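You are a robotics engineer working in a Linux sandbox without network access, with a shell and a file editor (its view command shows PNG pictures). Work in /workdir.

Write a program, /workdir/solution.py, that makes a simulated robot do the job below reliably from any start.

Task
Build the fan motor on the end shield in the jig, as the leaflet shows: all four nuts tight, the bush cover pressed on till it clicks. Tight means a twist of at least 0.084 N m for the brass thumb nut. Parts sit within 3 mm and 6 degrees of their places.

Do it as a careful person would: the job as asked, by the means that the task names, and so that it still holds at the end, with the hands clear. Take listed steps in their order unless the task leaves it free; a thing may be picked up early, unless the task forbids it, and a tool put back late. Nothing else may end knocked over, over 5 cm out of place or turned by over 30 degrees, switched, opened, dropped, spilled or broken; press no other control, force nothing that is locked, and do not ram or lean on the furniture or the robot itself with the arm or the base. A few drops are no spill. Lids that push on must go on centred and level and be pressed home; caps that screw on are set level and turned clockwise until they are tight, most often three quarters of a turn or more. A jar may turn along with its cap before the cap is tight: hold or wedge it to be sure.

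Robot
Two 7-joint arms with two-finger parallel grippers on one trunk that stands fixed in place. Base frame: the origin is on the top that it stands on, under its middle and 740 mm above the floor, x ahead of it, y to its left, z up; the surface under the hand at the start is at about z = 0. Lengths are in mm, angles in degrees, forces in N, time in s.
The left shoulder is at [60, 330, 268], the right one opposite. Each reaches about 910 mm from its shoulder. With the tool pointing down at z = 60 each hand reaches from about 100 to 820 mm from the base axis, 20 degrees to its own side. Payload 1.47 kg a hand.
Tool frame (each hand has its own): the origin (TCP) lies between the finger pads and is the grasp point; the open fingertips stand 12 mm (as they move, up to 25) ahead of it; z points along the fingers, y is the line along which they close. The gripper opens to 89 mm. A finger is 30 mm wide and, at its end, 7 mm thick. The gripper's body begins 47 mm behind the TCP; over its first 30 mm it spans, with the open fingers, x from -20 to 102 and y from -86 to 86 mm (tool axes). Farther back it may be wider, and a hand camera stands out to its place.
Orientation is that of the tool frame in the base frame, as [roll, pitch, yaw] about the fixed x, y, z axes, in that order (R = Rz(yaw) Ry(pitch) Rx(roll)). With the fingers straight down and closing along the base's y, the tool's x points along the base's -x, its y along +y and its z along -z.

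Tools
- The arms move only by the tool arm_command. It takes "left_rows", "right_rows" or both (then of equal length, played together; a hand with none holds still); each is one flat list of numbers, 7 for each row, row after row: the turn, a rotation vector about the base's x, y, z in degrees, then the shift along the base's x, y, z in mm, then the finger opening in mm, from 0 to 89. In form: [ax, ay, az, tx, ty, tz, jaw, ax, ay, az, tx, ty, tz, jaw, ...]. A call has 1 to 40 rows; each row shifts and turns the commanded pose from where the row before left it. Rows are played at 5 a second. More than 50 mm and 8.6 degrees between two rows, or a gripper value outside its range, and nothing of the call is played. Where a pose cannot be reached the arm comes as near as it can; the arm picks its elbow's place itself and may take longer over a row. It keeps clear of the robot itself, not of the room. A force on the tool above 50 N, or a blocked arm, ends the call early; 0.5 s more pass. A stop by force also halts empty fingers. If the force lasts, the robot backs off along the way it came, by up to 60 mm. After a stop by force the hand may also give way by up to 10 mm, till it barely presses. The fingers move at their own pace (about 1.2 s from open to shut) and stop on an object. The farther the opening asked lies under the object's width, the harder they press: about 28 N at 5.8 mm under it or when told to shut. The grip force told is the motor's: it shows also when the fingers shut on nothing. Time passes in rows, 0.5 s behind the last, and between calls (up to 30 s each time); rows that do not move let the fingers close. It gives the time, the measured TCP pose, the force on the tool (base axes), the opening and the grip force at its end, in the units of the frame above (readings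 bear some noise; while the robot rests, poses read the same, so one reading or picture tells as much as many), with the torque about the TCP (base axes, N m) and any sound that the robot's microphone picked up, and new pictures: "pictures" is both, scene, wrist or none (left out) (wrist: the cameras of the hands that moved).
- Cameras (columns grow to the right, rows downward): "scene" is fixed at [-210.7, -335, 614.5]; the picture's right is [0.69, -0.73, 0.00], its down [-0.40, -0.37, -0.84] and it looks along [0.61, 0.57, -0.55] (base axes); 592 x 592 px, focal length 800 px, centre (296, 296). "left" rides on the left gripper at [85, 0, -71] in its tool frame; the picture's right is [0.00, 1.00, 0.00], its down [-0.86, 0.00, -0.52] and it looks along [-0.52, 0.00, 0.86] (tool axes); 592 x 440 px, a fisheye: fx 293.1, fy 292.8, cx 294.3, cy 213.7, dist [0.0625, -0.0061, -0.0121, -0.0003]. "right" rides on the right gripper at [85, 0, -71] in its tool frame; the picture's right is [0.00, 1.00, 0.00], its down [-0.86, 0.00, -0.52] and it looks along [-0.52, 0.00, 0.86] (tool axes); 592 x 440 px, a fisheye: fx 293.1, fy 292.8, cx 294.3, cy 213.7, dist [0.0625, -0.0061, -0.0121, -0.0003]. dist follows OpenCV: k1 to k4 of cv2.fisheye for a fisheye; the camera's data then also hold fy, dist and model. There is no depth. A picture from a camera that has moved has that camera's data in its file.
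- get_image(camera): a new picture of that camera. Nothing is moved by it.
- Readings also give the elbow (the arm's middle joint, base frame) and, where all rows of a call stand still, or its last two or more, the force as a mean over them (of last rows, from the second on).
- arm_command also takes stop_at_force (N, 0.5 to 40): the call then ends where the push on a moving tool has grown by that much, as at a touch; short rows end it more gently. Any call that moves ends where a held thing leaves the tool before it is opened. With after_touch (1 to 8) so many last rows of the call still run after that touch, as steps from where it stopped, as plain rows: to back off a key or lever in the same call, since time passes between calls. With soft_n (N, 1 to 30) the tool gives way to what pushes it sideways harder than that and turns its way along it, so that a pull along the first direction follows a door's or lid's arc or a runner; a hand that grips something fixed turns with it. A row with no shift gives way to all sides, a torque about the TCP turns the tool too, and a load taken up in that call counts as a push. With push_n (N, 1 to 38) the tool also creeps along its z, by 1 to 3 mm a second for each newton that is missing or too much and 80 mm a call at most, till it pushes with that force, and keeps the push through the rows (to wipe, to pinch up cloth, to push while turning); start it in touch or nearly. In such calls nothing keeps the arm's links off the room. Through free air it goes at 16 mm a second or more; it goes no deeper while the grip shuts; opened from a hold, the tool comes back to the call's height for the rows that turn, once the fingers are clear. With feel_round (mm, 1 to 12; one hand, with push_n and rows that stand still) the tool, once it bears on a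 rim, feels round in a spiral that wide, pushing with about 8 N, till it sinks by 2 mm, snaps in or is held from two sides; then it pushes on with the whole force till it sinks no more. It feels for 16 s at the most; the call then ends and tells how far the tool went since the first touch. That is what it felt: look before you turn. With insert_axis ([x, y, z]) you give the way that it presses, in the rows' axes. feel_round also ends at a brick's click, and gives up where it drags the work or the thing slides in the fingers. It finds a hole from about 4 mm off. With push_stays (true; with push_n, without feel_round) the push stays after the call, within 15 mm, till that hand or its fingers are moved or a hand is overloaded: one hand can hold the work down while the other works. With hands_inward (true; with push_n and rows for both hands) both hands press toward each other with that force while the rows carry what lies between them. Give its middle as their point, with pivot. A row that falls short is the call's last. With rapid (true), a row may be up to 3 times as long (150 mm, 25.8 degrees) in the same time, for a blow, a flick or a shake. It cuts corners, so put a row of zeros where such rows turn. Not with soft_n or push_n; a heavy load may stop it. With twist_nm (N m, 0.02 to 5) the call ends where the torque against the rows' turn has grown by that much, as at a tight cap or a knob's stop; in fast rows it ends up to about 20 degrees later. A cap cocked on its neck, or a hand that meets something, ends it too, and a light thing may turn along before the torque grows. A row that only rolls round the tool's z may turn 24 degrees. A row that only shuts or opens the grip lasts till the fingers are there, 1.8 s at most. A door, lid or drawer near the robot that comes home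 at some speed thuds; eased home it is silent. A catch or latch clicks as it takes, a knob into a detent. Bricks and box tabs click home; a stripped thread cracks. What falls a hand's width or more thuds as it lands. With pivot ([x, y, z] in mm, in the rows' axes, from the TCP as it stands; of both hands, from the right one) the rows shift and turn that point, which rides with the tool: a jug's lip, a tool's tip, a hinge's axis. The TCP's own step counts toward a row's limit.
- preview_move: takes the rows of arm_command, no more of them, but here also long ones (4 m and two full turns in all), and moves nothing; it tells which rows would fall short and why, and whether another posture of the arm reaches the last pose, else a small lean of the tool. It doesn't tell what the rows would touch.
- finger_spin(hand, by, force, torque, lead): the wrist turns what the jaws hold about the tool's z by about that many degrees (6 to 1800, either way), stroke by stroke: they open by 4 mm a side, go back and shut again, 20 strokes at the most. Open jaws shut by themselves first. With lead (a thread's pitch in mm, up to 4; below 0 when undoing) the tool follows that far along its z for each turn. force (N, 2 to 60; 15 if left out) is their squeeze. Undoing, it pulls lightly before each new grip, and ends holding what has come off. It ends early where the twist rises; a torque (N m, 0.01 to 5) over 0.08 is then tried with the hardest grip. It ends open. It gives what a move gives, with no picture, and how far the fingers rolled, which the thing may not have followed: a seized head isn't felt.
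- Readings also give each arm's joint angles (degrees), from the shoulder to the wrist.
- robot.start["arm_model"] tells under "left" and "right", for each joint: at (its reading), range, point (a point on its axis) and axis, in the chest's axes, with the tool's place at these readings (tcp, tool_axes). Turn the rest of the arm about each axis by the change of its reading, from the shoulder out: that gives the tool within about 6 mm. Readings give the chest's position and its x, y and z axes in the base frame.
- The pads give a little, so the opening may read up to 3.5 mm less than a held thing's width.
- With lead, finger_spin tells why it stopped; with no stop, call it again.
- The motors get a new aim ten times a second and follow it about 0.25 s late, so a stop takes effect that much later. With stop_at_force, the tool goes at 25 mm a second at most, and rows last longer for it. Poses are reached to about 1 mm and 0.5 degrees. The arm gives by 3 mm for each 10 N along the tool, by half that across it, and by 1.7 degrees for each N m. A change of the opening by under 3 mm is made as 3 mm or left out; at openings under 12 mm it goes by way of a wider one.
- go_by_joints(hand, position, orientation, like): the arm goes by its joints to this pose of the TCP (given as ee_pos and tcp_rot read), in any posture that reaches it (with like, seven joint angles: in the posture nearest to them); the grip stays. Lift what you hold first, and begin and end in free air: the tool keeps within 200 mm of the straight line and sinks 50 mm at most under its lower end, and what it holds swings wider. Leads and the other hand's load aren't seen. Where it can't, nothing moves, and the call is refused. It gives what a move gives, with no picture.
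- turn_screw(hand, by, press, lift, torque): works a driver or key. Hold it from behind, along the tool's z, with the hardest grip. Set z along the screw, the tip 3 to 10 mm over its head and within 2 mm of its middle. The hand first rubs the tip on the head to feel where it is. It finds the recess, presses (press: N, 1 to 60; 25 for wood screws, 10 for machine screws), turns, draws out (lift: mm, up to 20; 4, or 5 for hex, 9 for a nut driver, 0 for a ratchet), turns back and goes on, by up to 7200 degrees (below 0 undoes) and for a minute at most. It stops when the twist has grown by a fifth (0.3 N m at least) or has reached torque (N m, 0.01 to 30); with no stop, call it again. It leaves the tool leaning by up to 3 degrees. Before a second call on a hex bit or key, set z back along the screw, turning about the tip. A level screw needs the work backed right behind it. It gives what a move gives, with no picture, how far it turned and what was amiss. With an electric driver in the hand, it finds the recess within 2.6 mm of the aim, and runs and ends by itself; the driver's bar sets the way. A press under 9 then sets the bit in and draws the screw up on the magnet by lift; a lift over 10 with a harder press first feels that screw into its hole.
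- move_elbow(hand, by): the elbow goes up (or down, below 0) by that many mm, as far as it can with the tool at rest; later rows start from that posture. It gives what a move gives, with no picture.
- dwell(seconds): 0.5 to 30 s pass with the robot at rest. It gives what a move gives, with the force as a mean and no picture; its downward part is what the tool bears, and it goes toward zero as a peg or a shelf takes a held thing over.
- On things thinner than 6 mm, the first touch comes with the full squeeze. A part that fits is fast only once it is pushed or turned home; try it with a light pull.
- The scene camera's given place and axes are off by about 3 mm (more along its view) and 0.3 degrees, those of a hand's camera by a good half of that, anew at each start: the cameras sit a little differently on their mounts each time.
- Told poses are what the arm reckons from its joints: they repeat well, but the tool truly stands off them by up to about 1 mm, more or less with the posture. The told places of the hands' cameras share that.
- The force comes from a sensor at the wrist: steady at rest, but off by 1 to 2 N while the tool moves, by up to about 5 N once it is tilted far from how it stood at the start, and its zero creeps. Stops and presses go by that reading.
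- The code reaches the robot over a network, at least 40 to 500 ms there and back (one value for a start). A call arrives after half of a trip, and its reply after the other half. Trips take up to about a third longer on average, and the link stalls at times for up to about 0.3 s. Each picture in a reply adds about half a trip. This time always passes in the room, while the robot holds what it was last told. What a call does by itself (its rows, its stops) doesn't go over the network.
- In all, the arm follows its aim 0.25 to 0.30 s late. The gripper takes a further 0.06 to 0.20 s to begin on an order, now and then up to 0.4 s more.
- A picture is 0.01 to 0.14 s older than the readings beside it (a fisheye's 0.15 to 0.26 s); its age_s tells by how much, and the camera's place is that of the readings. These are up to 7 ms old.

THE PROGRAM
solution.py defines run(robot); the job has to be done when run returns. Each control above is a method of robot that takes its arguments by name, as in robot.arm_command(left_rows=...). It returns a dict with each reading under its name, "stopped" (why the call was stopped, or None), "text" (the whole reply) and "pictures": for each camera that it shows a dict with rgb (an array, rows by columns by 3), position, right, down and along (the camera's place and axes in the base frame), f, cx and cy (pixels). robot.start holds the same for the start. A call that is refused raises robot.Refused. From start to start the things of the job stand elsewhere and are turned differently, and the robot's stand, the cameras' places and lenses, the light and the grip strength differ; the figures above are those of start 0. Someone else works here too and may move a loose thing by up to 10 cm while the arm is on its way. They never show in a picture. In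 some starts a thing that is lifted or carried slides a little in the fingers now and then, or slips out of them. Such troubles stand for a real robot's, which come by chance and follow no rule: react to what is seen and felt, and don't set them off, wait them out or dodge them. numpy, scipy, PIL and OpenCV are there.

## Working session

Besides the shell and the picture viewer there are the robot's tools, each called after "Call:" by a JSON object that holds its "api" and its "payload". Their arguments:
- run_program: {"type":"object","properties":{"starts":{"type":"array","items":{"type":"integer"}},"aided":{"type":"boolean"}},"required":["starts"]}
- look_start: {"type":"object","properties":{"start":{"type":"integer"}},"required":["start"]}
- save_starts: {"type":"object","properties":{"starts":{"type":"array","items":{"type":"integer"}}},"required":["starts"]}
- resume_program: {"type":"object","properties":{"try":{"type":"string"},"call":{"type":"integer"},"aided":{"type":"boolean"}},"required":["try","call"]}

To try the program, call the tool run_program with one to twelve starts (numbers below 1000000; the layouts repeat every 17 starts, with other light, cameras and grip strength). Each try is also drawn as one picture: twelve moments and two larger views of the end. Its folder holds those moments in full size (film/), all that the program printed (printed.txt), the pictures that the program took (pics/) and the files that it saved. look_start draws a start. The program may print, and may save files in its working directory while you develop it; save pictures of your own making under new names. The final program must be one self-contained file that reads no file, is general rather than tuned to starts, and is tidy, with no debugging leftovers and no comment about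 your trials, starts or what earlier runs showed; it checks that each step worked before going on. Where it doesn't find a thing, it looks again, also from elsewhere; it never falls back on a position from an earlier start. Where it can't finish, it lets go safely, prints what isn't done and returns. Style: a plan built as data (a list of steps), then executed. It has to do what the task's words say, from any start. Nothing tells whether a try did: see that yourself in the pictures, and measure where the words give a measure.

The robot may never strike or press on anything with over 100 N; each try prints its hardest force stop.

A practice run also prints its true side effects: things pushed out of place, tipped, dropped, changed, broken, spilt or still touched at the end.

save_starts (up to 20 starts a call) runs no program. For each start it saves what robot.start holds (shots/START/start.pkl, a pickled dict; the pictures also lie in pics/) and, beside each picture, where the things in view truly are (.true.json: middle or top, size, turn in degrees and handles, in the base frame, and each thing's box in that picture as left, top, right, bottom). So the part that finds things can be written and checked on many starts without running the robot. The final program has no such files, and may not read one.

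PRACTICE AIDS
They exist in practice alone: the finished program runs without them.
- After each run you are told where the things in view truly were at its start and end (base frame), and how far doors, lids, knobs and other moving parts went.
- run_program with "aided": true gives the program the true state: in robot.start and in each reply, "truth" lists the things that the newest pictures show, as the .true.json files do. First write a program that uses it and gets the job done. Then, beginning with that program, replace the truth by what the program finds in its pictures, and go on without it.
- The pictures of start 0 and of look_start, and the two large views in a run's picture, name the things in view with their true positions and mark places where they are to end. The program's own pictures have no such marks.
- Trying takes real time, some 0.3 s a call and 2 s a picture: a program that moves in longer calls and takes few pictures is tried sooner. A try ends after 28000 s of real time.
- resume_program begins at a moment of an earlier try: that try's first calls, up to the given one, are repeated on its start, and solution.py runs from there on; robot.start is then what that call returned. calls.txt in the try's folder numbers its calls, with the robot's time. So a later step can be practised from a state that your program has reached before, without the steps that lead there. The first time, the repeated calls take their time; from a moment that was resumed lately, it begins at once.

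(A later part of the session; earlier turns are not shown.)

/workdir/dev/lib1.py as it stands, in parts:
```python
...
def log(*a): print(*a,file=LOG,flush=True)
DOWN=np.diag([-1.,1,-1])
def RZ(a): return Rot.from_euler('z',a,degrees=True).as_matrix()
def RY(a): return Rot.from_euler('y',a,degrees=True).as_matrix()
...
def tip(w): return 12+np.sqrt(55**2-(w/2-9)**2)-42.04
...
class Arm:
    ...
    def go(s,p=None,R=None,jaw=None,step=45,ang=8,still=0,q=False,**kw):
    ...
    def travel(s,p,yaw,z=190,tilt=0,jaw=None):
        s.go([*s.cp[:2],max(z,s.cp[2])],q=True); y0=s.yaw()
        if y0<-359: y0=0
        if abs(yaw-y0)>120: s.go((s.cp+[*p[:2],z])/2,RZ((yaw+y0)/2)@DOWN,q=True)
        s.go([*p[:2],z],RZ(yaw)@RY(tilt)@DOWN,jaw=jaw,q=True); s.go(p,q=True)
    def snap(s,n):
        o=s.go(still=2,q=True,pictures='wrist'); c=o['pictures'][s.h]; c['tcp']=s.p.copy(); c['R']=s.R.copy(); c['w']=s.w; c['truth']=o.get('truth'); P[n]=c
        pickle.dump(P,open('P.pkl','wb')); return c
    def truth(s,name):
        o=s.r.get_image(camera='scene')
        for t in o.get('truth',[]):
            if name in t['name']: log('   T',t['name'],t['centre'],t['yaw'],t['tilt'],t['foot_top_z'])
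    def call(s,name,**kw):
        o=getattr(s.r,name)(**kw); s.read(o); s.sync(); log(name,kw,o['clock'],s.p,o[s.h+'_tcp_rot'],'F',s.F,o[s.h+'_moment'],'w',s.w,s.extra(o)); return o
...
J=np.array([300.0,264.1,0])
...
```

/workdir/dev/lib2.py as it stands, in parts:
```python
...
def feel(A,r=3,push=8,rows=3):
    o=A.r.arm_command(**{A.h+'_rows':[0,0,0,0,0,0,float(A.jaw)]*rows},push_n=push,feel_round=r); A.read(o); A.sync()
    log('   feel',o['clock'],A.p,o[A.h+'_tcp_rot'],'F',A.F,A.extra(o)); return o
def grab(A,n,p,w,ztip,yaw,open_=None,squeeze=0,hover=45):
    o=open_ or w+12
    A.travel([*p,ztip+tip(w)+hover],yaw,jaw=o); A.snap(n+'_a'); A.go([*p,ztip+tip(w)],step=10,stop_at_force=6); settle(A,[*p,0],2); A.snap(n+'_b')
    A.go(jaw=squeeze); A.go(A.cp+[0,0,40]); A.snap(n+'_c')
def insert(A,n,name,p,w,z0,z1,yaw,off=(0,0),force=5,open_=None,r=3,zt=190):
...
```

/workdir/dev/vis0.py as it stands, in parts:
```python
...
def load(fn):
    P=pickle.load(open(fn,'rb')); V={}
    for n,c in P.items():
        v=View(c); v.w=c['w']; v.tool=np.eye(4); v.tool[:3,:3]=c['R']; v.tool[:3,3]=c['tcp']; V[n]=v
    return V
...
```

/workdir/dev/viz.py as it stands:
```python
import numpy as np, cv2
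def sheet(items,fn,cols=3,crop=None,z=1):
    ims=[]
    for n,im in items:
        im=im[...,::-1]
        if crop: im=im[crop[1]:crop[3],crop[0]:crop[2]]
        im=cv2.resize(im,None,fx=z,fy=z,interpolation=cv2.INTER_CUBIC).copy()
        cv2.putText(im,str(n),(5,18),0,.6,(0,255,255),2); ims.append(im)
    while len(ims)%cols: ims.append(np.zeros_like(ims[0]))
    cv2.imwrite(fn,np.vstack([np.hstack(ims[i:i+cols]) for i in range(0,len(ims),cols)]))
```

```bash
cd /workdir; cat runs/007_start0/log.txt | sed 's/"stopped in row \([0-9]*\) (left hand): the force on the tool changed by as much as was asked; the commanded pose now lies on the row.s line, as far along as the tool got"/TOUCH\1/' | cut -c1-420
```

```text
r 3.3 [ 300. -300.  300.] err [-0.5 -0.3 -0.7] 0.3 F [ 0.1 -0.1  0. ] w 88.8 0.0 []
l 5.2 [380. 350. 250.] err [-0.4 -0.5 -0.6] 0.2 F [-0.1  0.2  0.3] w 88.8 0.2 []
l 16.2 [361.7 428.9  39.9] err [-0.3  0.2 -0.1] 0.4 F [-0.2  0.3  0.2] w 26.4 0.0 []
   settle [[0.3, -0.2, -39.8], [-1.1, -0.3, -39.8]] [  0.4  -0.4 -39.8]
l 22.1 [360.9 428.4  39.9] err [ 0.5  0.9 -0.1] 0.4 F [0.  0.2 0. ] w 15.2 27.8 []
l 23.2 [360.9 428.4  79.9] err [0.2 0.5 0.1] 0.3 F [-0.1  0.3  0.2] w 14.8 27.9 []
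l 33.9 [347.2 265.1  77.9] err [0.  0.5 0.1] 0.2 F [-0.1  0.4  0.1] w 14.8 27.9 []
   settle [[0.0, -0.5, -78.0], [-0.3, -0.5, -78.2], [0.0, 0.9, -78.0], [-0.3, -0.5, -77.9]] [  0.8   0.3 -77.8]
l 42.5 [346.6 264.5  60.9] err [ 0.2  0.3 11.5] 0.2 F [ 0.1  0.2 -0.3] w 14.8 28.2 [TOUCH5]
   tip z 47.5 touch 50 wanted 39
   feel 60.5 [346.  265.5  64. ] [179.3, 1.4, 90.5] F [-3.8 -5.6 10.1] ['the left tool went since the first touch: [-1.1, 1.1, 0.3]']
   tip z 39.1
   T box capacitor [346.0, 265.0, 40.0] -89.0 1 [24.0, 56.0]
l 64.2 [346.  265.5  64. ] err [ 0.1 -0.1 -0.1] 0.1 F [0.  0.3 0. ] w 22.8 0.1 []
l 67.0 [346.  265.5 190. ] err [-0.6  2.9 -3.2] 0.2 F [0.3 0.2 0.2] w 22.8 0.1 []
   T box capacitor [346.0, 265.0, 40.0] -89.0 0 [24.0, 55.0]
l 79.8 [480.7 313.1  31.5] err [ 0.  -0.1 -0.5] 0.4 F [-0.1 -0.1 -0.1] w 27.9 0.0 []
   settle [[0.0, 0.1, -31.0]] [  0.    0.1 -31. ]
l 83.0 [480.7 313.1  31.5] err [-0.1 -0.1 -0.6] 0.4 F [0.  0.  0.2] w 15.6 28.1 []
l 84.2 [480.7 313.1  71.5] err [-0.4  0.  -0.1] 0.3 F [0.3 0.4 0.1] w 15.6 28.3 []
l 97.8 [301.  265.1  62.5] err [-0.8 -0.2  0.1] 0.4 F [ 0.2  0.3 -0.4] w 15.6 27.8 []
   settle [[0.8, 0.2, -62.6], [-0.7, 0.3, -62.8], [0.1, -0.6, -62.5], [0.8, 0.5, -62.5]] [ -0.9   0.4 -62.4]
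l 106.1 [302.  265.5  52.5] err [ 0.1 -1.   7.5] 0.4 F [ 0.  -0.1  0.1] w 15.6 28.1 [TOUCH4]
   tip z 35.0 touch 34.5 wanted 30.5
   feel 115.5 [298.9 263.2  56.7] [-179.5, 0.2, 0.2] F [0.7 1.  0.5] ['the left tool went since the first touch: [-3.3, -1.5, -3.6]', 'stopped in row 3 (left hand): it sank and bears again, or is held from two sides; the commanded pose is now the measured one']
   tip z 31.7
   T bronze bush [299.0, 263.0, 32.0] -48.0 1 [25.0, 39.0]
   T bronze bush [218.0, 439.0, 7.0] -13.0 0 [0.0, 13.0]
l 119.0 [298.9 263.2  56.7] err [ 0.  -0.1 -0.1] 0.1 F [ 0.1  0.2 -0.1] w 23.7 0.1 []
l 121.7 [298.9 263.2 190. ] err [-0.4 -0.3 -0.6] 0.1 F [ 0.   0.1 -0.5] w 23.7 0.1 []
   T bronze bush [299.0, 263.0, 32.0] -48.0 1 [25.0, 39.0]
   T bronze bush [218.0, 439.0, 7.0] -13.0 0 [0.0, 13.0]
l 134.9 [420.  484.   45.3] err [-0.4 -0.1 -0.9] 0.3 F [ 0.1  0.1 -0.3] w 38.7 0.0 []
   settle [[0.4, 0.1, -44.4], [0.3, 0.0, -44.7]] [ -1.4   0.1 -44.6]
l 141.3 [420.7 484.1  45.3] err [ 0.  -0.2 -0.1] 0.2 F [ 0.4  0.2 -0.3] w 28.9 0.8 ['stopped in row 1 (left hand): the held thing left the tool; the commanded pose is now the measured one']
l 142.6 [420.7 483.9  85.2] err [ 0.2  0.4 -0.3] 0.1 F [ 0.4  0.2 -0.3] w 26.0 1.5 []
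l 154.8 [300.  264.1  65.3] err [-0.2  0.3 -0.2] 0.3 F [ 0.3  0.1 -0.2] w 26.0 1.3 []
   settle [[0.2, -0.3, -65.1], [0.2, -0.3, -65.2], [0.2, -0.3, -65.2], [-0.6, 0.7, -64.9]] [  0.1  -0.4 -64.9]
l 164.2 [300.  263.9  50.3] err [-0.5  0.6  2.3] 0.3 F [ 0.  -0.1 -0.3] w 25.6 0.9 [TOUCH8]
   tip z 27.8 touch 37.5 wanted 28.5
   T felt oil ring [420.0, 539.0, 23.0] -90.0 0 [20.0, 26.0]
   T felt oil ring [299.0, 264.0, 34.0] -175.0 1 [31.0, 37.0]
l 167.6 [299.5 264.5  52.6] err [ 0.4 -0.2  0.3] 0.5 F [ 0.   0.  -0.1] w 31.6 0.1 []
l 170.7 [299.5 264.5 190. ] err [-0.3  0.  -0.3] 0.4 F [ 0.1  0.3 -0.4] w 31.6 0.1 []
   T felt oil ring [420.0, 539.0, 23.0] -90.0 0 [20.0, 26.0]
   T felt oil ring [299.0, 264.0, 32.0] -176.0 0 [29.0, 35.0]
l 182.8 [294.6 611.1  35.2] err [ 0.2 -0.9  0.4] 0.3 F [0.2 0.1 0.2] w 71.6 0.0 []
   settle [[-0.2, 0.9, -35.6], [0.3, 0.2, -34.7]] [ -0.4  -0.5 -35.7]
l 189.5 [294.7 612.2  35.2] err [ 0.4 -0.5  0.5] 0.3 F [-1.5 -0.8  4. ] w 58.0 27.6 []
l 190.7 [294.7 612.2  75.2] err [-0.3 -1.4 -1.1] 0.3 F [ 0.4  0.1 -4.1] w 58.0 27.8 []
l 202.0 [301.  264.1 126.2] err [ 0.2 -0.4  0.2] 0.5 F [ 0.2  0.1 -4.3] w 58.0 27.6 []
   settle [[-0.2, 0.4, -126.4], [-0.2, 0.4, -126.5], [0.5, -0.3, -126.1], [0.0, 0.2, -125.7]] [   0.     0.2 -125.7]
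l 214.9 [301.1 264.6  64.2] err [ 0.1 -0.7  3. ] 0.5 F [-0.3  0.2 -2.8] w 58.0 27.6 [TOUCH31]
   tip z 46.0 touch 102 wanted 46
   T wound stator [301.0, 264.0, 52.0] 180.0 0 [32.0, 73.0]
l 218.3 [301.2 263.9  67.2] err [0.1 0.  0. ] 0.1 F [ 0.1  0.2 -0.1] w 65.7 0.1 []
l 221.1 [301.2 263.9 200. ] err [-0.1  0.4  0.7] 0.1 F [ 0.   0.2 -0.4] w 65.7 0.2 []
   T wound stator [301.0, 264.0, 52.0] 180.0 0 [32.0, 73.0]
l 231.5 [201.  354.  104.7] err [0.2 0.5 0.6] 0.2 F [ 0.4  0.4 -0.4] w 24.1 0.1 []
   settle [[-0.2, -0.5, -105.3], [-0.2, -0.3, -105.2]] [   0.2    0.7 -105.2]
l 237.7 [200.6 353.2 104.7] err [0.1 0.2 0.3] 0.4 F [ 0.2  0.6 -0.2] w 8.1 28.4 []
l 239.0 [200.6 353.2 144.7] err [ 0.3 -0.3  0.2] 0.4 F [ 0.1  0.5 -2.2] w 8.1 27.9 []
l 250.8 [301.  264.1 166.7] err [-0.3  0.5  0.4] 0.4 F [ 0.2  0.4 -2.2] w 8.1 27.9 []
   settle [[0.3, -0.5, -167.1], [-0.1, 0.1, -167.6]] [-1.000e-01  1.000e-01 -1.676e+02]
l 259.0 [301.3 263.6 125.7] err [0.1 0.6 6.8] 0.4 F [-0.1  0.4 -0.2] w 8.1 28.1 [TOUCH20]
   tip z 107.8 touch 139 wanted 104
   feel 276.6 [300.  262.1 131. ] [-179.5, -0.7, -0.5] F [2.1 2.9 4.8] ['the left tool went since the first touch: [-1.8, -2.0, -1.4]']
   tip z 106.3
   T cage rotor [300.0, 263.0, 77.0] -9.0 1 [27.0, 127.0]
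l 280.9 [300.  262.1 131. ] err [-0.2  0.1  0.2] 0.1 F [ 0.3  0.5 -0.7] w 16.4 0.0 []
l 284.3 [300.  262.1 250. ] err [-2.2 -0.6 -4.6] 0.7 F [ 0.2  0.2 -0.5] w 16.4 0.0 []
   T cage rotor [301.0, 264.0, 77.0] -9.0 2 [26.0, 127.0]
l 296.8 [472.  206.   30.9] err [0.  0.2 0.1] 0.4 F [ 0.2  0.4 -0.3] w 27.2 0.0 []
   settle [[0.0, -0.2, -31.0]] [  0.   -0.2 -31. ]
l 300.5 [472.  206.   30.9] err [-0.2  0.2  0.1] 0.4 F [ 0.2  0.3 -0.3] w 14.8 27.9 []
l 301.7 [472.  206.   70.9] err [-0.3  0.5  0.3] 0.4 F [-0.2  0.  -0.6] w 14.8 28.2 []
l 313.6 [301.  264.1 156.9] err [ 0.6 -0.6  0.7] 0.4 F [ 0.2  0.6 -0.5] w 14.8 28.0 []
   settle [[-0.6, 0.6, -157.6], [0.0, -0.1, -157.4]] [ 0.000e+00 -1.000e-01 -1.574e+02]
l 323.6 [300.4 264.7  97.9] err [ 0.8 -0.1 -0.2] 0.4 F [0.8 0.4 0.3] w 14.8 27.6 []
   tip z 72.8 touch 129 wanted 76
   T blue spacer [301.0, 264.0, 73.0] -20.0 0 [67.0, 79.0]
l 327.5 [300.4 264.7  97.9] err [ 0.7 -0.2 -0.2] 0.4 F [ 0.1  0.3 -0.3] w 22.8 0.1 []
l 330.1 [300.4 264.7 210. ] err [ 0.2 -1.  -0.4] 0.3 F [ 0.3  0.3 -0.4] w 22.8 0.0 []
   T blue spacer [301.0, 264.0, 71.0] -22.0 2 [65.0, 77.0]
l 343.3 [420.  429.   45.5] err [ 0.9 -0.3 -1.1] 0.3 F [ 0.2  0.3 -0.3] w 32.8 0.1 []
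   settle [[-0.9, 0.3, -44.4], [-0.2, -0.8, -44.7]] [  0.2   1.  -44.7]
l 349.3 [418.9 428.5  45.5] err [ 1.  -0.4 -0.8] 0.3 F [ 0.3  0.6 -0.4] w 20.8 28.1 []
l 350.7 [418.9 428.5  85.5] err [ 1.3 -0.8 -0.9] 0.3 F [ 0.4  0.4 -0.7] w 20.8 27.9 []
l 362.4 [301.  264.1 151.5] err [ 1.2  0.3 -0.9] 0.5 F [ 0.3  0.3 -0.6] w 20.8 28.5 []
l 363.6 [299.8 263.8 151.5] err [ 1.7 -0.2 -1.1] 0.4 F [ 0.3  0.4 -0.6] w 20.8 27.4 []
   settle [[-1.2, -0.3, -150.6], [-0.5, 0.5, -150.4], [0.3, -0.1, -150.7], [0.3, -0.1, -150.6]] [ 3.000e-01 -1.000e-01 -1.506e+02]
l 375.8 [301.6 263.9  97.9] err [-0.6 -0.   3.7] 0.0 F [0.1 0.5 0.3] w 20.8 28.1 [TOUCH27]
   tip z 76.7 touch 123.6 wanted 76
   T red fibre washer [302.0, 264.0, 79.0] 180.0 2 [77.0, 80.0]
l 379.2 [301.  263.9 101.6] err [0.1 0.  0. ] 0.1 F [ 0.4  0.5 -0.4] w 28.9 0.0 []
l 381.8 [301.  263.9 210. ] err [ 0.  -0.4  0.7] 0.1 F [ 0.4  0.5 -0.9] w 28.9 0.0 []
   T red fibre washer [302.0, 264.0, 79.0] 178.0 2 [77.0, 80.0]
l 395.1 [356.   47.   35.2] err [ 0.9 -0.9  1.2] 0.0 F [ 0.5  0.6 -0.5] w 71.6 0.1 []
   settle [[-0.9, 0.9, -36.4], [0.2, 0.3, -36.2]] [  0.2   0.3 -36.1]
l 401.5 [355.3  48.2  35.2] err [ 0.6 -1.5  1. ] 0.1 F [ 0.4  0.5 -0.3] w 58.0 27.4 []
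l 402.7 [355.3  48.2  75.2] err [ 0.3 -0.2  0.9] 0.0 F [ 0.5  0.3 -1.2] w 58.0 27.2 []
l 414.3 [301.  264.1 144.2] err [ 0.4 -0.8 -0.1] 0.2 F [ 0.4  0.6 -1.1] w 58.0 27.4 []
   settle [[-0.4, 0.8, -144.1], [0.5, 0.0, -144.2], [-0.3, -0.9, -144.1], [-0.4, 0.8, -145.0]] [   0.7   -0.3 -144.4]
l 424.1 [300.4 264.8  95.7] err [-0.3 -0.8 33.4] 0.3 F [-0.3  0.2 -0.4] w 58.0 27.7 [TOUCH10]
   tip z 107.9 touch 120 wanted 77.5
   feel 428.5 [299.4 264.4 100.1] [-179.9, -0.2, -0.1] F [0.6 0.9 0.2] ['the left tool went since the first touch: [-1.1, 0.5, -29.4]', 'stopped in row 3 (left hand): it sank and bears again, or is held from two sides; the commanded pose is now the measured one']
   tip z 78.9
   T front end shield [301.0, 264.0, 77.0] 0.0 0 [64.0, 89.0]
l 431.8 [299.4 264.4 100.1] err [ 0.2 -0.2  0. ] 0.0 F [ 0.5  0.8 -0.2] w 65.7 0.1 []
l 434.4 [299.4 264.4 210. ] err [ 0.2 -0.4  0. ] 0.2 F [ 0.4  0.5 -0.7] w 65.7 0.0 []
   T front end shield [301.0, 264.0, 77.0] 0.0 0 [64.0, 89.0]
```

View /workdir/runs/007_start0/film.png

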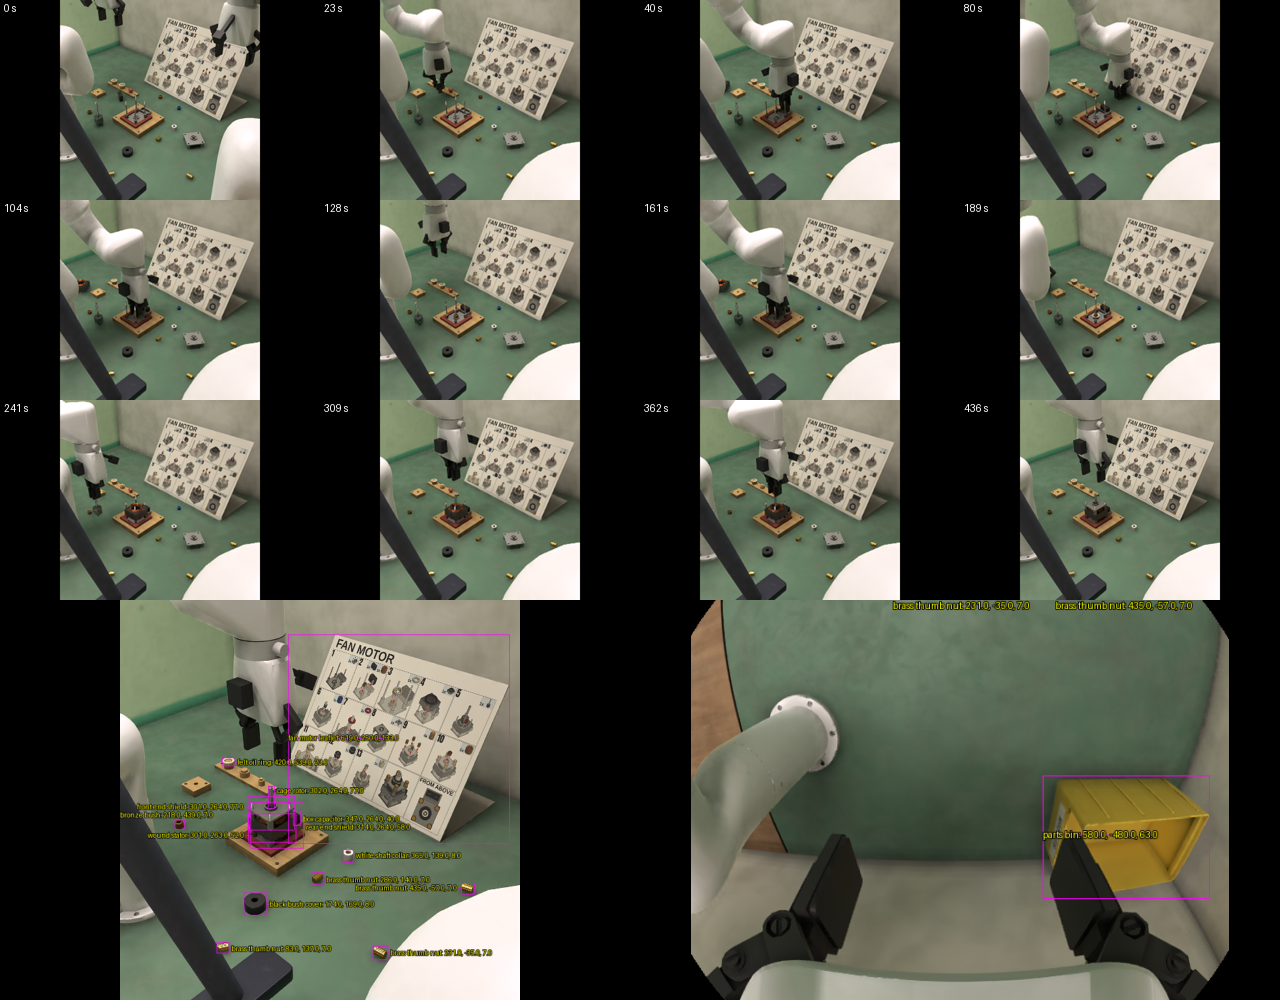

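```bash
cd /workdir; sed -n '25,48p' runs/007_start0/calls.txt | cut -c1-250; tail -3 runs/007_start0/calls.txt | cut -c1-250; python -c "
import pickle,sys
sys.path.insert(0,'dev')
from viz import sheet
P=pickle.load(open('runs/007_start0/P.pkl','rb'))
sheet([(n,P[n]['rgb']) for n in ['bush_e','bush_f','felt_c','felt_e','rotor_c','rotor_d','spacer_d','spacer_e','washer_d','washer_e','front_c','front_d']],'dev/a.png',4,crop=(176,110,416,350),z=2)
"
```

```text
25 60.5 s arm_command
26 62.2 s arm_command
27 64.2 s arm_command
28 67.0 s arm_command
29 68.6 s arm_command
30 70.0 s arm_command
31 72.7 s arm_command
32 75.2 s arm_command
33 76.8 s arm_command
34 79.8 s arm_command
35 81.3 s arm_command
36 83.0 s arm_command
37 84.2 s arm_command
38 85.8 s arm_command
39 88.4 s arm_command
40 92.6 s arm_command
41 94.1 s arm_command
42 95.8 s arm_command
43 97.8 s arm_command
44 99.0 s arm_command
45 100.3 s arm_command
46 101.4 s arm_command
47 102.6 s arm_command
48 104.2 s arm_command
201 431.8 s arm_command
202 434.4 s arm_command
203 436.0 s arm_command
```

View /workdir/dev/a.png

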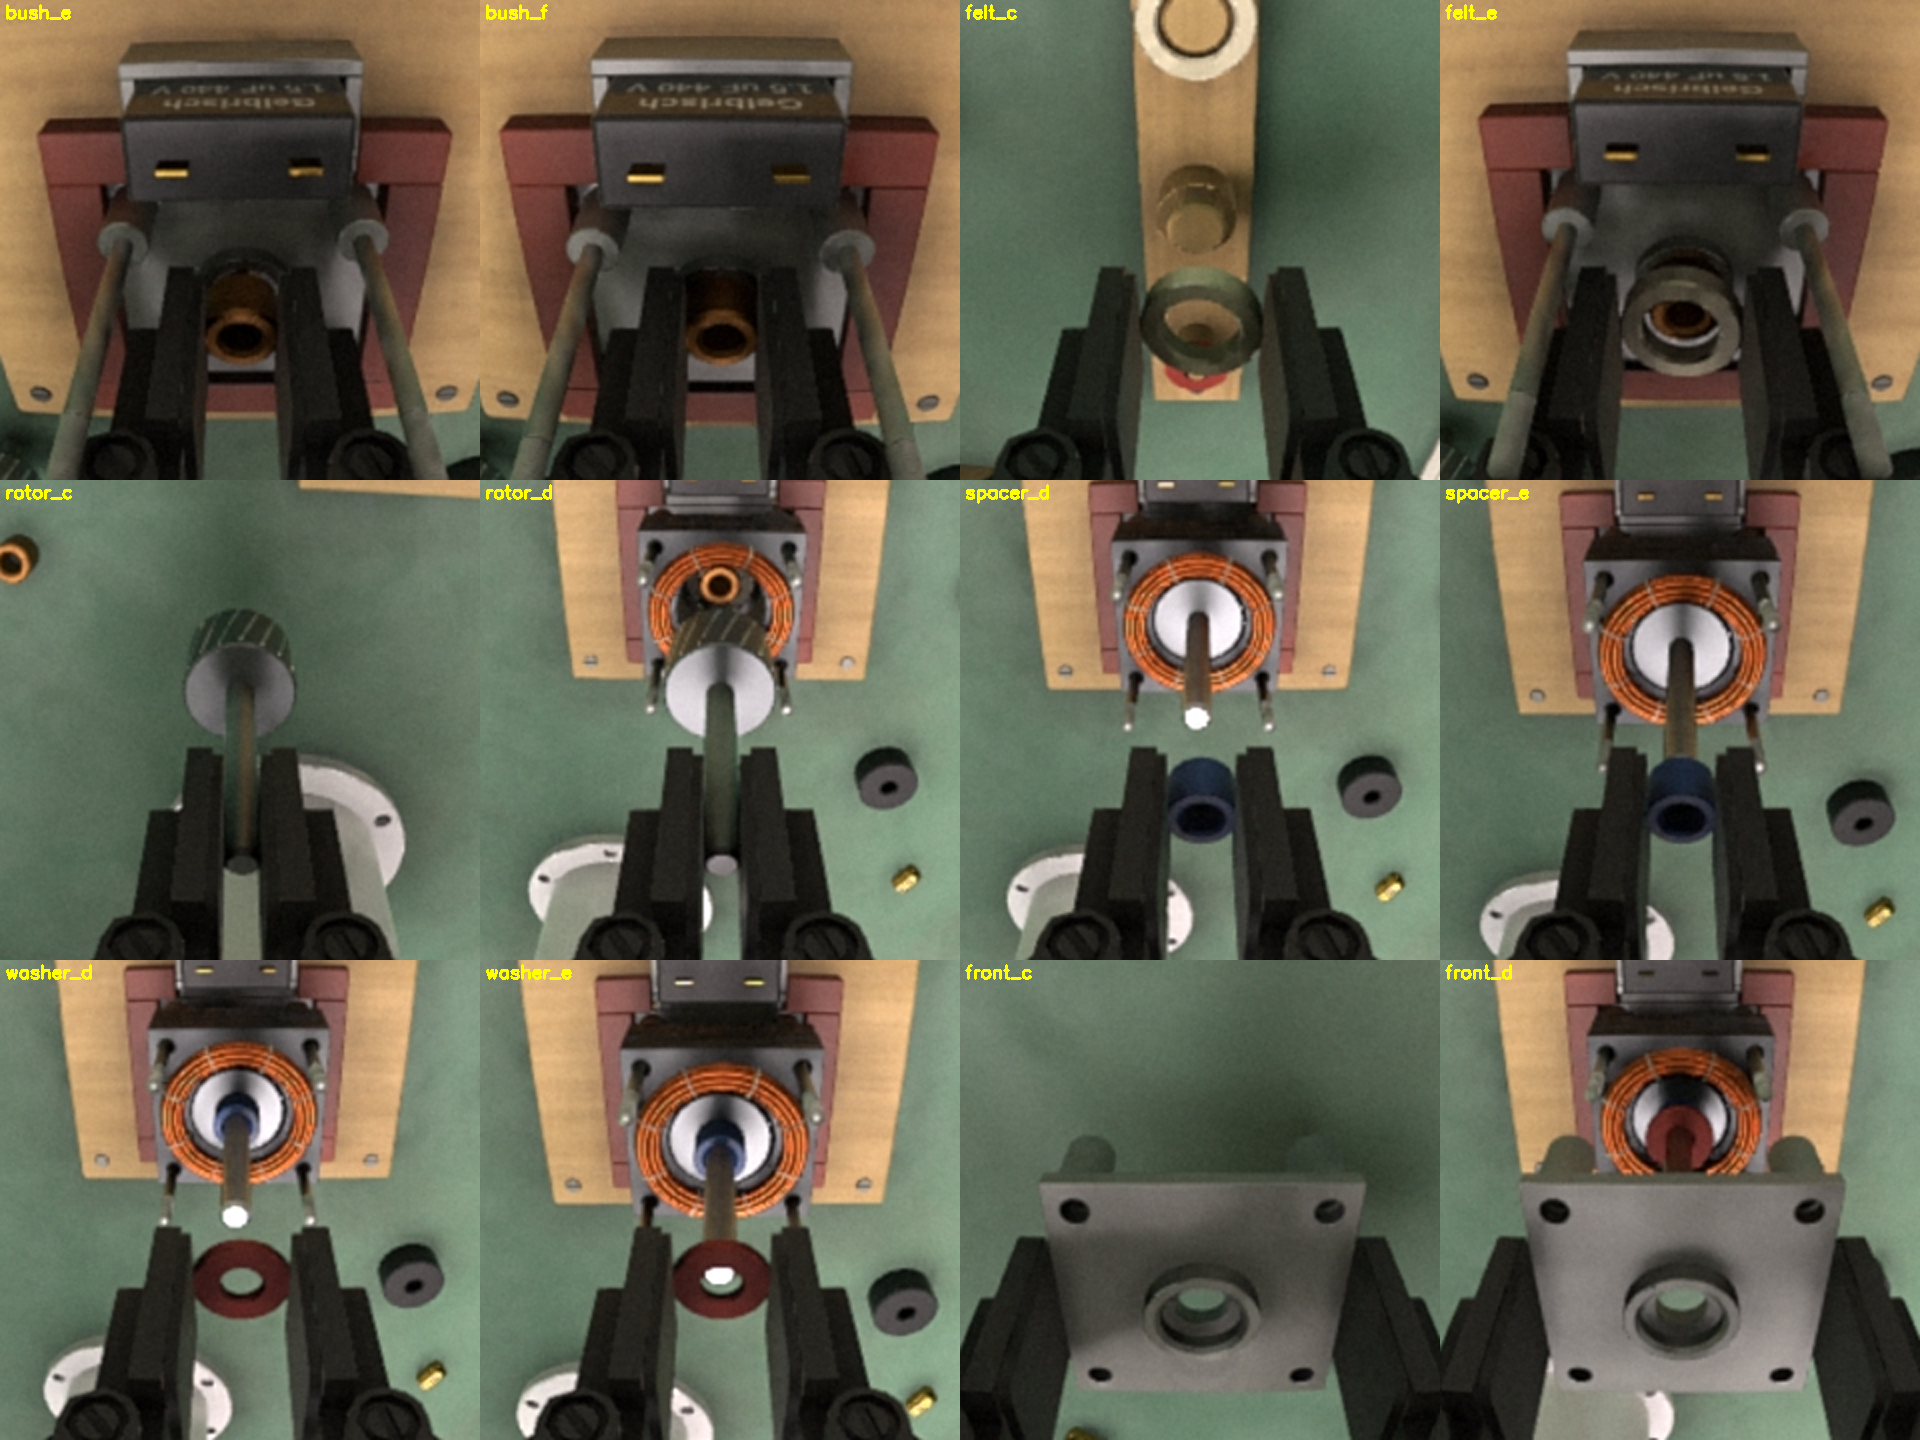

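```bash
cd /workdir; cat > dev/e7.py <<'EOF'
def standup(A,n,p,yaw,spot,az,tilt=68):
    R=RZ(yaw)@DOWN; u=11
    q=np.array([*p,0])+R[:,0]*u
    A.travel([*q[:2],70],yaw,jaw=25); A.snap(n+'_a'); A.go([*q[:2],1.8+tip(13)],step=10,stop_at_force=6)
    A.go(jaw=0); held=A.R.T@(np.array([*p,6.8])-A.p); log('held',held); A.go(A.cp+[0,0,40]); A.snap(n+'_c')
    A.travel([*spot,120],az-180)
    R=RZ(az-180)@RY(tilt)@DOWN
    A.go(np.array([*spot,60])-R@held,R); log(A.o['left_joint angles'],A.o['left_elbow']); A.go(np.array([*spot,16])-R@held,step=10,stop_at_force=4)
    A.go(np.array([*spot,6])-R@held,step=1,stop_at_force=2); log('nut z',A.p+A.R@held); A.snap(n+'_d'); A.truth('nut')
    A.go(jaw=26); A.snap(n+'_e'); A.truth('nut')
    A.go(A.cp+[0,0,70],step=15); A.go([*spot,120],RZ(az-180)@DOWN)
    o=A.r.get_image(camera='scene')
    return min((t for t in o['truth'] if 'nut' in t['name']),key=lambda t:np.hypot(*(np.array(t['centre'][:2])-spot)))
def run(robot):
    L=Arm(robot,'left')
    t=standup(L,'n1',(231,-35),96-360,(470,0),-39); log(t)
    grab(L,'nut',t['centre'][:2],13,8,-180)
    p=J[:2]+[.5,0]+[-23,-23]
    L.travel([*p,96+8+25+25],-180,z=200); L.snap('nut_d'); L.go([*p,96+8+25+3],step=10,stop_at_force=4); L.snap('nut_e')
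    L.go([*p,85+8+25],step=1,stop_at_force=4); log('nut bottom',L.p[2]-33); L.truth('nut')
    feel(L,3); log('nut bottom',L.p[2]-33); L.truth('nut'); L.snap('nut_f')
    L.call('finger_spin',hand='left',by=720,lead=.7,torque=.1); L.truth('nut'); L.snap('nut_g')
EOF
cat dev/base.py dev/lib1.py dev/lib2.py dev/e7.py > solution.py; cat > dev/show.sh <<'EOF'
#!/bin/bash
f=$(ls -d /workdir/runs/*/ | tail -1)log.txt; [ -n "$1" ] && f=$(ls -d /workdir/runs/$1*/ | tail -1)log.txt
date; sed 's/"stopped in row \([0-9]*\) ([a-z]* hand): the force on the tool changed by as much as was asked; the commanded pose now lies on the row.s line, as far along as the tool got"/TOUCH\1/' $f | cut -c1-${2:-500}
EOF
chmod +x dev/show.sh
```

```text
(no output)
```

Call:
{"api": "resume_program", "payload": {"try": "007_start0", "call": 203, "aided": true}}

```text
start 0: the program ran to its end; ended at 539 s after 47 calls; force stops 0; side effects: fm rear is still touched; picture: runs/008_start0/film.png
truly, at the start (base frame, mm): bronze bush middle [481.0, 313.0, 7.0], turned 42.0 degrees; felt oil ring middle [420.0, 539.0, 23.0], turned -90.0 degrees; bronze bush middle [218.0, 439.0, 7.0], turned -13.0 degrees; felt oil ring middle [420.0, 484.0, 23.0], turned -90.0 degrees; wound stator middle [295.0, 611.0, 21.0], turned -144.0 degrees; cage rotor middle [201.0, 354.0, 50.0], turned -20.0 degrees; blue spacer middle [472.0, 206.0, 6.0], turned 69.0 degrees; red fibre washer middle [420.0, 429.0, 22.0], turned -90.0 degrees; front end shield middle [356.0, 47.0, 13.0], turned 53.0 degrees; white shaft collar middle [365.0, 139.0, 8.0], turned 116.0 degrees; box capacitor middle [362.0, 429.0, 16.0], turned -116.0 degrees; brass thumb nut middle [435.0, -57.0, 7.0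], turned 103.0 degrees; brass thumb nut middle [231.0, -35.0, 7.0], turned 96.0 degrees; brass thumb nut middle [286.0, 140.0, 7.0], turned 2.0 degrees; brass thumb nut middle [83.0, 137.0, 7.0], turned -33.0 degrees; black bush cover middle [174.0, 169.0, 8.0], turned -139.0 degrees
truly, at the end (base frame, mm): felt oil ring middle [420.0, 539.0, 23.0], turned -90.0 degrees; bronze bush middle [218.0, 439.0, 7.0], turned -13.0 degrees; wound stator middle [301.0, 264.0, 52.0], turned 179.0 degrees; cage rotor middle [301.0, 264.0, 77.0], turned -10.0 degrees; front end shield middle [300.0, 265.0, 77.0], turned -1.0 degrees; white shaft collar middle [365.0, 139.0, 8.0], turned 116.0 degrees; box capacitor middle [346.0, 264.0, 40.0], turned -91.0 degrees; brass thumb nut middle [435.0, -57.0, 7.0], turned 103.0 degrees; brass thumb nut middle [455.0, 7.0, 6.0], turned 57.0 degrees; brass thumb nut middle [286.0, 140.0, 7.0], turned 2.0 degrees; brass thumb nut middle [83.0, 137.0, 7.0], turned -33.0 degrees; black bush cover middle [174.0, 169.0, 8.0], turned -139.0 degrees; rear end shield middle [314.0, 264.0, 58.0], turned -90.0 degrees; fan motor leaflet middle [619.0, 250.0, 133.0], turned -93.0 degrees; parts bin middle [580.0, -480.0, 63.0], turned -88.0 degrees
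```

```bash
cd /workdir; dev/show.sh
```

```text
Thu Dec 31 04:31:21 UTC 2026
l 447.0 [232.1 -45.9  26.7] err [ 0.2 -0.1 -1. ] 0.2 F [ 0.5  0.7 -0.4] w 25.6 0.0 []
l 448.7 [232.1 -45.9  26.7] err [ 0.2 -0.2 -0.8] 0.2 F [ 0.4  0.7 -0.3] w 12.7 28.3 []
held [-11.20786781   0.20492144  19.08013906]
l 450.0 [232.1 -45.9  66.7] err [ 0.5 -0.4 -0.1] 0.2 F [ 0.5  0.6 -0.6] w 12.7 27.9 []
l 462.4 [459.6   8.7  77.5] err [-0.5  0.9 -0.9] 0.2 F [ 1.5  0.  -0.7] w 12.7 27.6 []
[17.1, 45.1, 22.0, 147.5, 0.3, -77.5, -16.7] [285.2, 240.0, 440.0]
l 465.0 [459.6   8.7  33.5] err [-1.4 -1.5 14.3] 0.5 F [ 1.7  0.  -0.5] w 12.7 27.3 ['the left forearm leant on something, up to 52 N', 'hardest press of base, trunk or arm so far: 47 N', 'stops so far: 1', 'stopped in row 5 (left hand): the arm was blocked (forearm on something outside); the commanded pose is now the measured one']
l 466.9 [459.6   8.7  23.5] err [-1.8 -2.3 25.2] 0.2 F [ 1.8 -0.2 -0.6] w 12.7 27.5 ['the left forearm leant on something, up to 58 N', 'hardest press of base, trunk or arm so far: 54 N', 'stops so far: 2', 'stopped in row 5 (left hand): the arm was blocked (forearm on something outside); the commanded pose is now the measured one']
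nut z [468.22858986  -2.40076676  31.27871939]
   T brass thumb nut [435.0, -57.0, 7.0] 103.0 90 [0.0, 13.0]
   T brass thumb nut [468.0, -2.0, 32.0] 141.0 22 [21.0, 42.0]
   T brass thumb nut [286.0, 140.0, 7.0] 2.0 90 [0.0, 13.0]
   T brass thumb nut [83.0, 137.0, 7.0] -33.0 90 [0.0, 13.0]
l 470.6 [457.8   6.4  48.7] err [0. 0. 0.] 0.0 F [ 1.9 -0.3 -0.4] w 26.0 0.1 ['the left forearm leant on something, up to 5 N', 'hardest press of base, trunk or arm so far: 54 N', 'stops so far: 2']
   T brass thumb nut [435.0, -57.0, 7.0] 103.0 90 [0.0, 13.0]
   T brass thumb nut [455.0, 11.0, 7.0] 41.0 90 [0.0, 13.0]
   T brass thumb nut [286.0, 140.0, 7.0] 2.0 90 [0.0, 13.0]
   T brass thumb nut [83.0, 137.0, 7.0] -33.0 90 [0.0, 13.0]
l 475.0 [457.8   6.4 118.7] err [ 0.   0.  -0.2] 0.1 F [ 1.3  0.1 -0.3] w 26.0 0.0 ['the left forearm leant on something, up to 5 N', 'hardest press of base, trunk or arm so far: 54 N', 'stops so far: 2']
l 477.9 [470.   0. 120.] err [ 0.3  1.2 -0.1] 0.1 F [ 0.5  0.5 -0.4] w 26.0 0.2 ['hardest press of base, trunk or arm so far: 54 N', 'stops so far: 2']
{'name': 'brass thumb nut', 'centre': [455.0, 11.0, 7.0], 'size': [13.0, 13.0, 17.0], 'yaw': 41.0, 'tilt': 90, 'foot_top_z': [0.0, 13.0]}
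l 488.8 [455.   11.   32.9] err [ 0.   0.3 -0. ] 0.1 F [ 0.4  0.5 -0.4] w 26.0 0.2 ['hardest press of base, trunk or arm so far: 54 N', 'stops so far: 2']
   settle [[0.0, -0.3, -32.9], [0.0, -0.3, -33.2]] [  0.   -0.3 -33.2]
l 495.1 [455.   10.4  32.9] err [ 2.  -1.9  4.1] 0.4 F [ 1.6 -1.4  4.7] w 0.0 21.6 ['hardest press of base, trunk or arm so far: 54 N', 'stops so far: 2']
l 496.4 [457.    8.5  77. ] err [-2.2  2.5 -3.9] 0.5 F [ 0.4  0.5 -0.1] w 0.0 22.0 ['hardest press of base, trunk or arm so far: 54 N', 'stops so far: 2', 'stopped in row 1 (left hand): the held thing left the tool; the commanded pose is now the measured one']
l 507.5 [277.5 241.1 132. ] err [ 0.  -0.1  0.3] 0.2 F [ 0.6  0.8 -0.3] w 0.0 22.9 ['hardest press of base, trunk or arm so far: 54 N', 'stops so far: 2']
l 513.3 [277.5 241.1 118. ] err [ 0.5 -0.1  1.4] 0.2 F [0.2 0.6 0.3] w 0.0 22.5 ['hardest press of base, trunk or arm so far: 54 N', 'stops so far: 2', TOUCH14]
nut bottom 86.4
   T brass thumb nut [435.0, -57.0, 7.0] 103.0 90 [0.0, 13.0]
   T brass thumb nut [455.0, 7.0, 6.0] 57.0 90 [-2.0, 14.0]
   T brass thumb nut [286.0, 140.0, 7.0] 2.0 90 [0.0, 13.0]
   T brass thumb nut [83.0, 137.0, 7.0] -33.0 90 [0.0, 13.0]
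   feel 531.7 [278.  240.6 119.2] [179.9, -0.3, 0.2] F [0.4 0.1 7.3] ['the left tool went since the first touch: [-0.2, -0.3, -0.1]', 'hardest press of base, trunk or arm so far: 54 N', 'stops so far: 2']
nut bottom 86.2
   T brass thumb nut [435.0, -57.0, 7.0] 103.0 90 [0.0, 13.0]
   T brass thumb nut [455.0, 7.0, 6.0] 57.0 90 [-2.0, 14.0]
   T brass thumb nut [286.0, 140.0, 7.0] 2.0 90 [0.0, 13.0]
   T brass thumb nut [83.0, 137.0, 7.0] -33.0 90 [0.0, 13.0]
finger_spin {'hand': 'left', 'by': 720, 'lead': 0.7, 'torque': 0.1} 536.6 [275.8 240.5 119.3] [-179.9, 0.1, 0.1] F [0.2 0.6 0. ] [-0.08, 0.09, 0.02] w 0.0 ['hardest press of base, trunk or arm so far: 54 N', 'stops so far: 2', 'fingers rolled: 0.0', 'strokes: 0', 'stopped: the jaws are shut, and hold nothing']
   T brass thumb nut [435.0, -57.0, 7.0] 103.0 90 [0.0, 13.0]
   T brass thumb nut [455.0, 7.0, 6.0] 57.0 90 [-2.0, 14.0]
   T brass thumb nut [286.0, 140.0, 7.0] 2.0 90 [0.0, 13.0]
   T brass thumb nut [83.0, 137.0, 7.0] -33.0 90 [0.0, 13.0]
```

```bash
cd /workdir; cat > dev/truth.py <<'EOF'
import json,glob,numpy as np
def things(s):
    T={}
    for f in glob.glob(f'/workdir/shots/{s%17}/pics/*.true.json'):
        for t in json.load(open(f))['things']: T[(t['name'],tuple(t['centre']))]=t
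    return list(T.values())
def jig(s):
    w=[t for t in things(s) if 'washer' in t['name']][0]; a=np.radians(w['yaw']+90); c,sn=np.cos(a),np.sin(a)
    return np.array([w['centre'][0]-120*c+165*sn,w['centre'][1]-120*sn-165*c,w['yaw']+90])
if __name__=='__main__':
    for s in range(17):
        j=jig(s); print(s,j.round(),'dL %d dR %d'%(np.hypot(j[0]-60,j[1]-330),np.hypot(j[0]-60,j[1]+330)),len(things(s)),end=' | ')
        for t in things(s):
            p=t['centre']; dl,dr=np.hypot(p[0]-60,p[1]-330),np.hypot(p[0]-60,p[1]+330)
            if not(215<dl<700 or 215<dr<700) or min(dl,dr)<130 or (t['tilt'] and 'nut' not in t['name']): print(t['name'].split()[-1],p[:2],int(dl),int(dr),t['tilt'],end='; ')
        print()
EOF
python dev/truth.py; python - <<'EOF'
import pickle
s=pickle.load(open('/workdir/shots/0/start.pkl','rb')); print(s['arm_model']['left']); print([k for k in s]); print(s['pictures']['left'].keys())
EOF
```

```text
0 [300. 264.   0.] dL 248 dR 640 16 | bush [218.0, 439.0] 191 785 0; 
1 [250.  14.   0.] dL 368 dR 392 16 | rotor [109.0, 252.0] 92 584 0; 
2 [300.  64.   0.] dL 358 dR 461 16 | rotor [339.0, 226.0] 297 622 90; 
3 [250. 214.   0.] dL 222 dR 576 16 | shield [238.0, 379.0] 184 731 0; 
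4 [328. 187. -45.] dL 304 dR 582 16 | rotor [420.0, 327.0] 360 749 90; 
5 [328. 187. -45.] dL 304 dR 582 16 | 
6 [200.  64.   0.] dL 300 dR 418 16 | bush [-37.0, 288.0] 105 625 0; nut [165.0, -322.0] 660 105 90; 
7 [300. 164.   0.] dL 291 dR 549 16 | bush [246.0, 417.0] 205 769 0; 
8 [328. 186. -45.] dL 304 dR 581 16 | shield [161.0, 270.0] 117 608 0; 
9 [300.  64.   0.] dL 358 dR 461 16 | rotor [404.0, 268.0] 349 689 90; 
10 [250. 114.   0.] dL 287 dR 482 16 | rotor [406.0, 71.0] 432 529 90; 
11 [328. 186. -45.] dL 304 dR 581 16 | 
12 [300.  64.   0.] dL 358 dR 461 16 | stator [194.0, 388.0] 146 730 0; 
13 [250.  14.   0.] dL 368 dR 392 16 | bush [100.0, 256.0] 84 587 0; 
14 [328. 187. -45.] dL 304 dR 582 16 | nut [266.0, 355.0] 207 715 90; 
15 [250. 314.   0.] dL 190 dR 671 16 | bush [157.0, 246.0] 128 584 0; stator [28.0, 498.0] 171 828 0; rotor [106.0, 502.0] 178 833 0; nut [221.0, 440.0] 194 786 90; 
16 [300. 164.   0.] dL 291 dR 549 16 | spacer [104.0, 212.0] 125 543 0; 
{'at': [-31.13, -18.9, 4.3, 122.67, 1.44, 76.16, 152.62], 'range': [[-175.0, 175.0], [-116.0, 118.0], [-175.0, 175.0], [-3.0, 181.0], [-175.0, 175.0], [-95.0, 178.0], [-175.0, 175.0]], 'point': [[60.0, 330.0, 0.0], [60.0, 330.0, 0.0], [-21.2, 280.9, 277.2], [23.2, 303.2, 294.2], [335.8, 463.1, 287.6], [335.8, 463.1, 287.6], [403.3, 498.0, 190.7]], 'axis': [[0.0, 0.0, -1.0], [-0.517, 0.856, 0.0], [0.2772, 0.1674, -0.9461], [-0.4548, 0.8903, 0.0243], [-0.8621, -0.4469, 0.2388], [-0.4603, 0.8878, -0.0001], [-0.0004, -0.0001, 1.0]], 'slides': [False, False, False, False, False, False, False], 'tcp': [403.4, 498.1, 40.9], 'tool_axes': [[-1.0, -0.0004, -0.0004], [-0.0004, 1.0, 0.0001], [0.0004, 0.0001, -1.0]]}
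['stopped', 'text', 'clock', 'left_ee_pos', 'left_tcp_rot', 'left_contact_force', 'left_moment', 'left_width', 'left_finger_force', 'left_joint angles', 'left_elbow', 'right_ee_pos', 'right_tcp_rot', 'right_contact_force', 'right_moment', 'right_width', 'right_finger_force', 'right_joint angles', 'right_elbow', 'chest position', 'chest axes', 'pictures', 'arm_model']
dict_keys(['position', 'right', 'down', 'along', 'f', 'cx', 'cy', 'fy', 'dist', 'model', 'age_s', 'rgb'])
```

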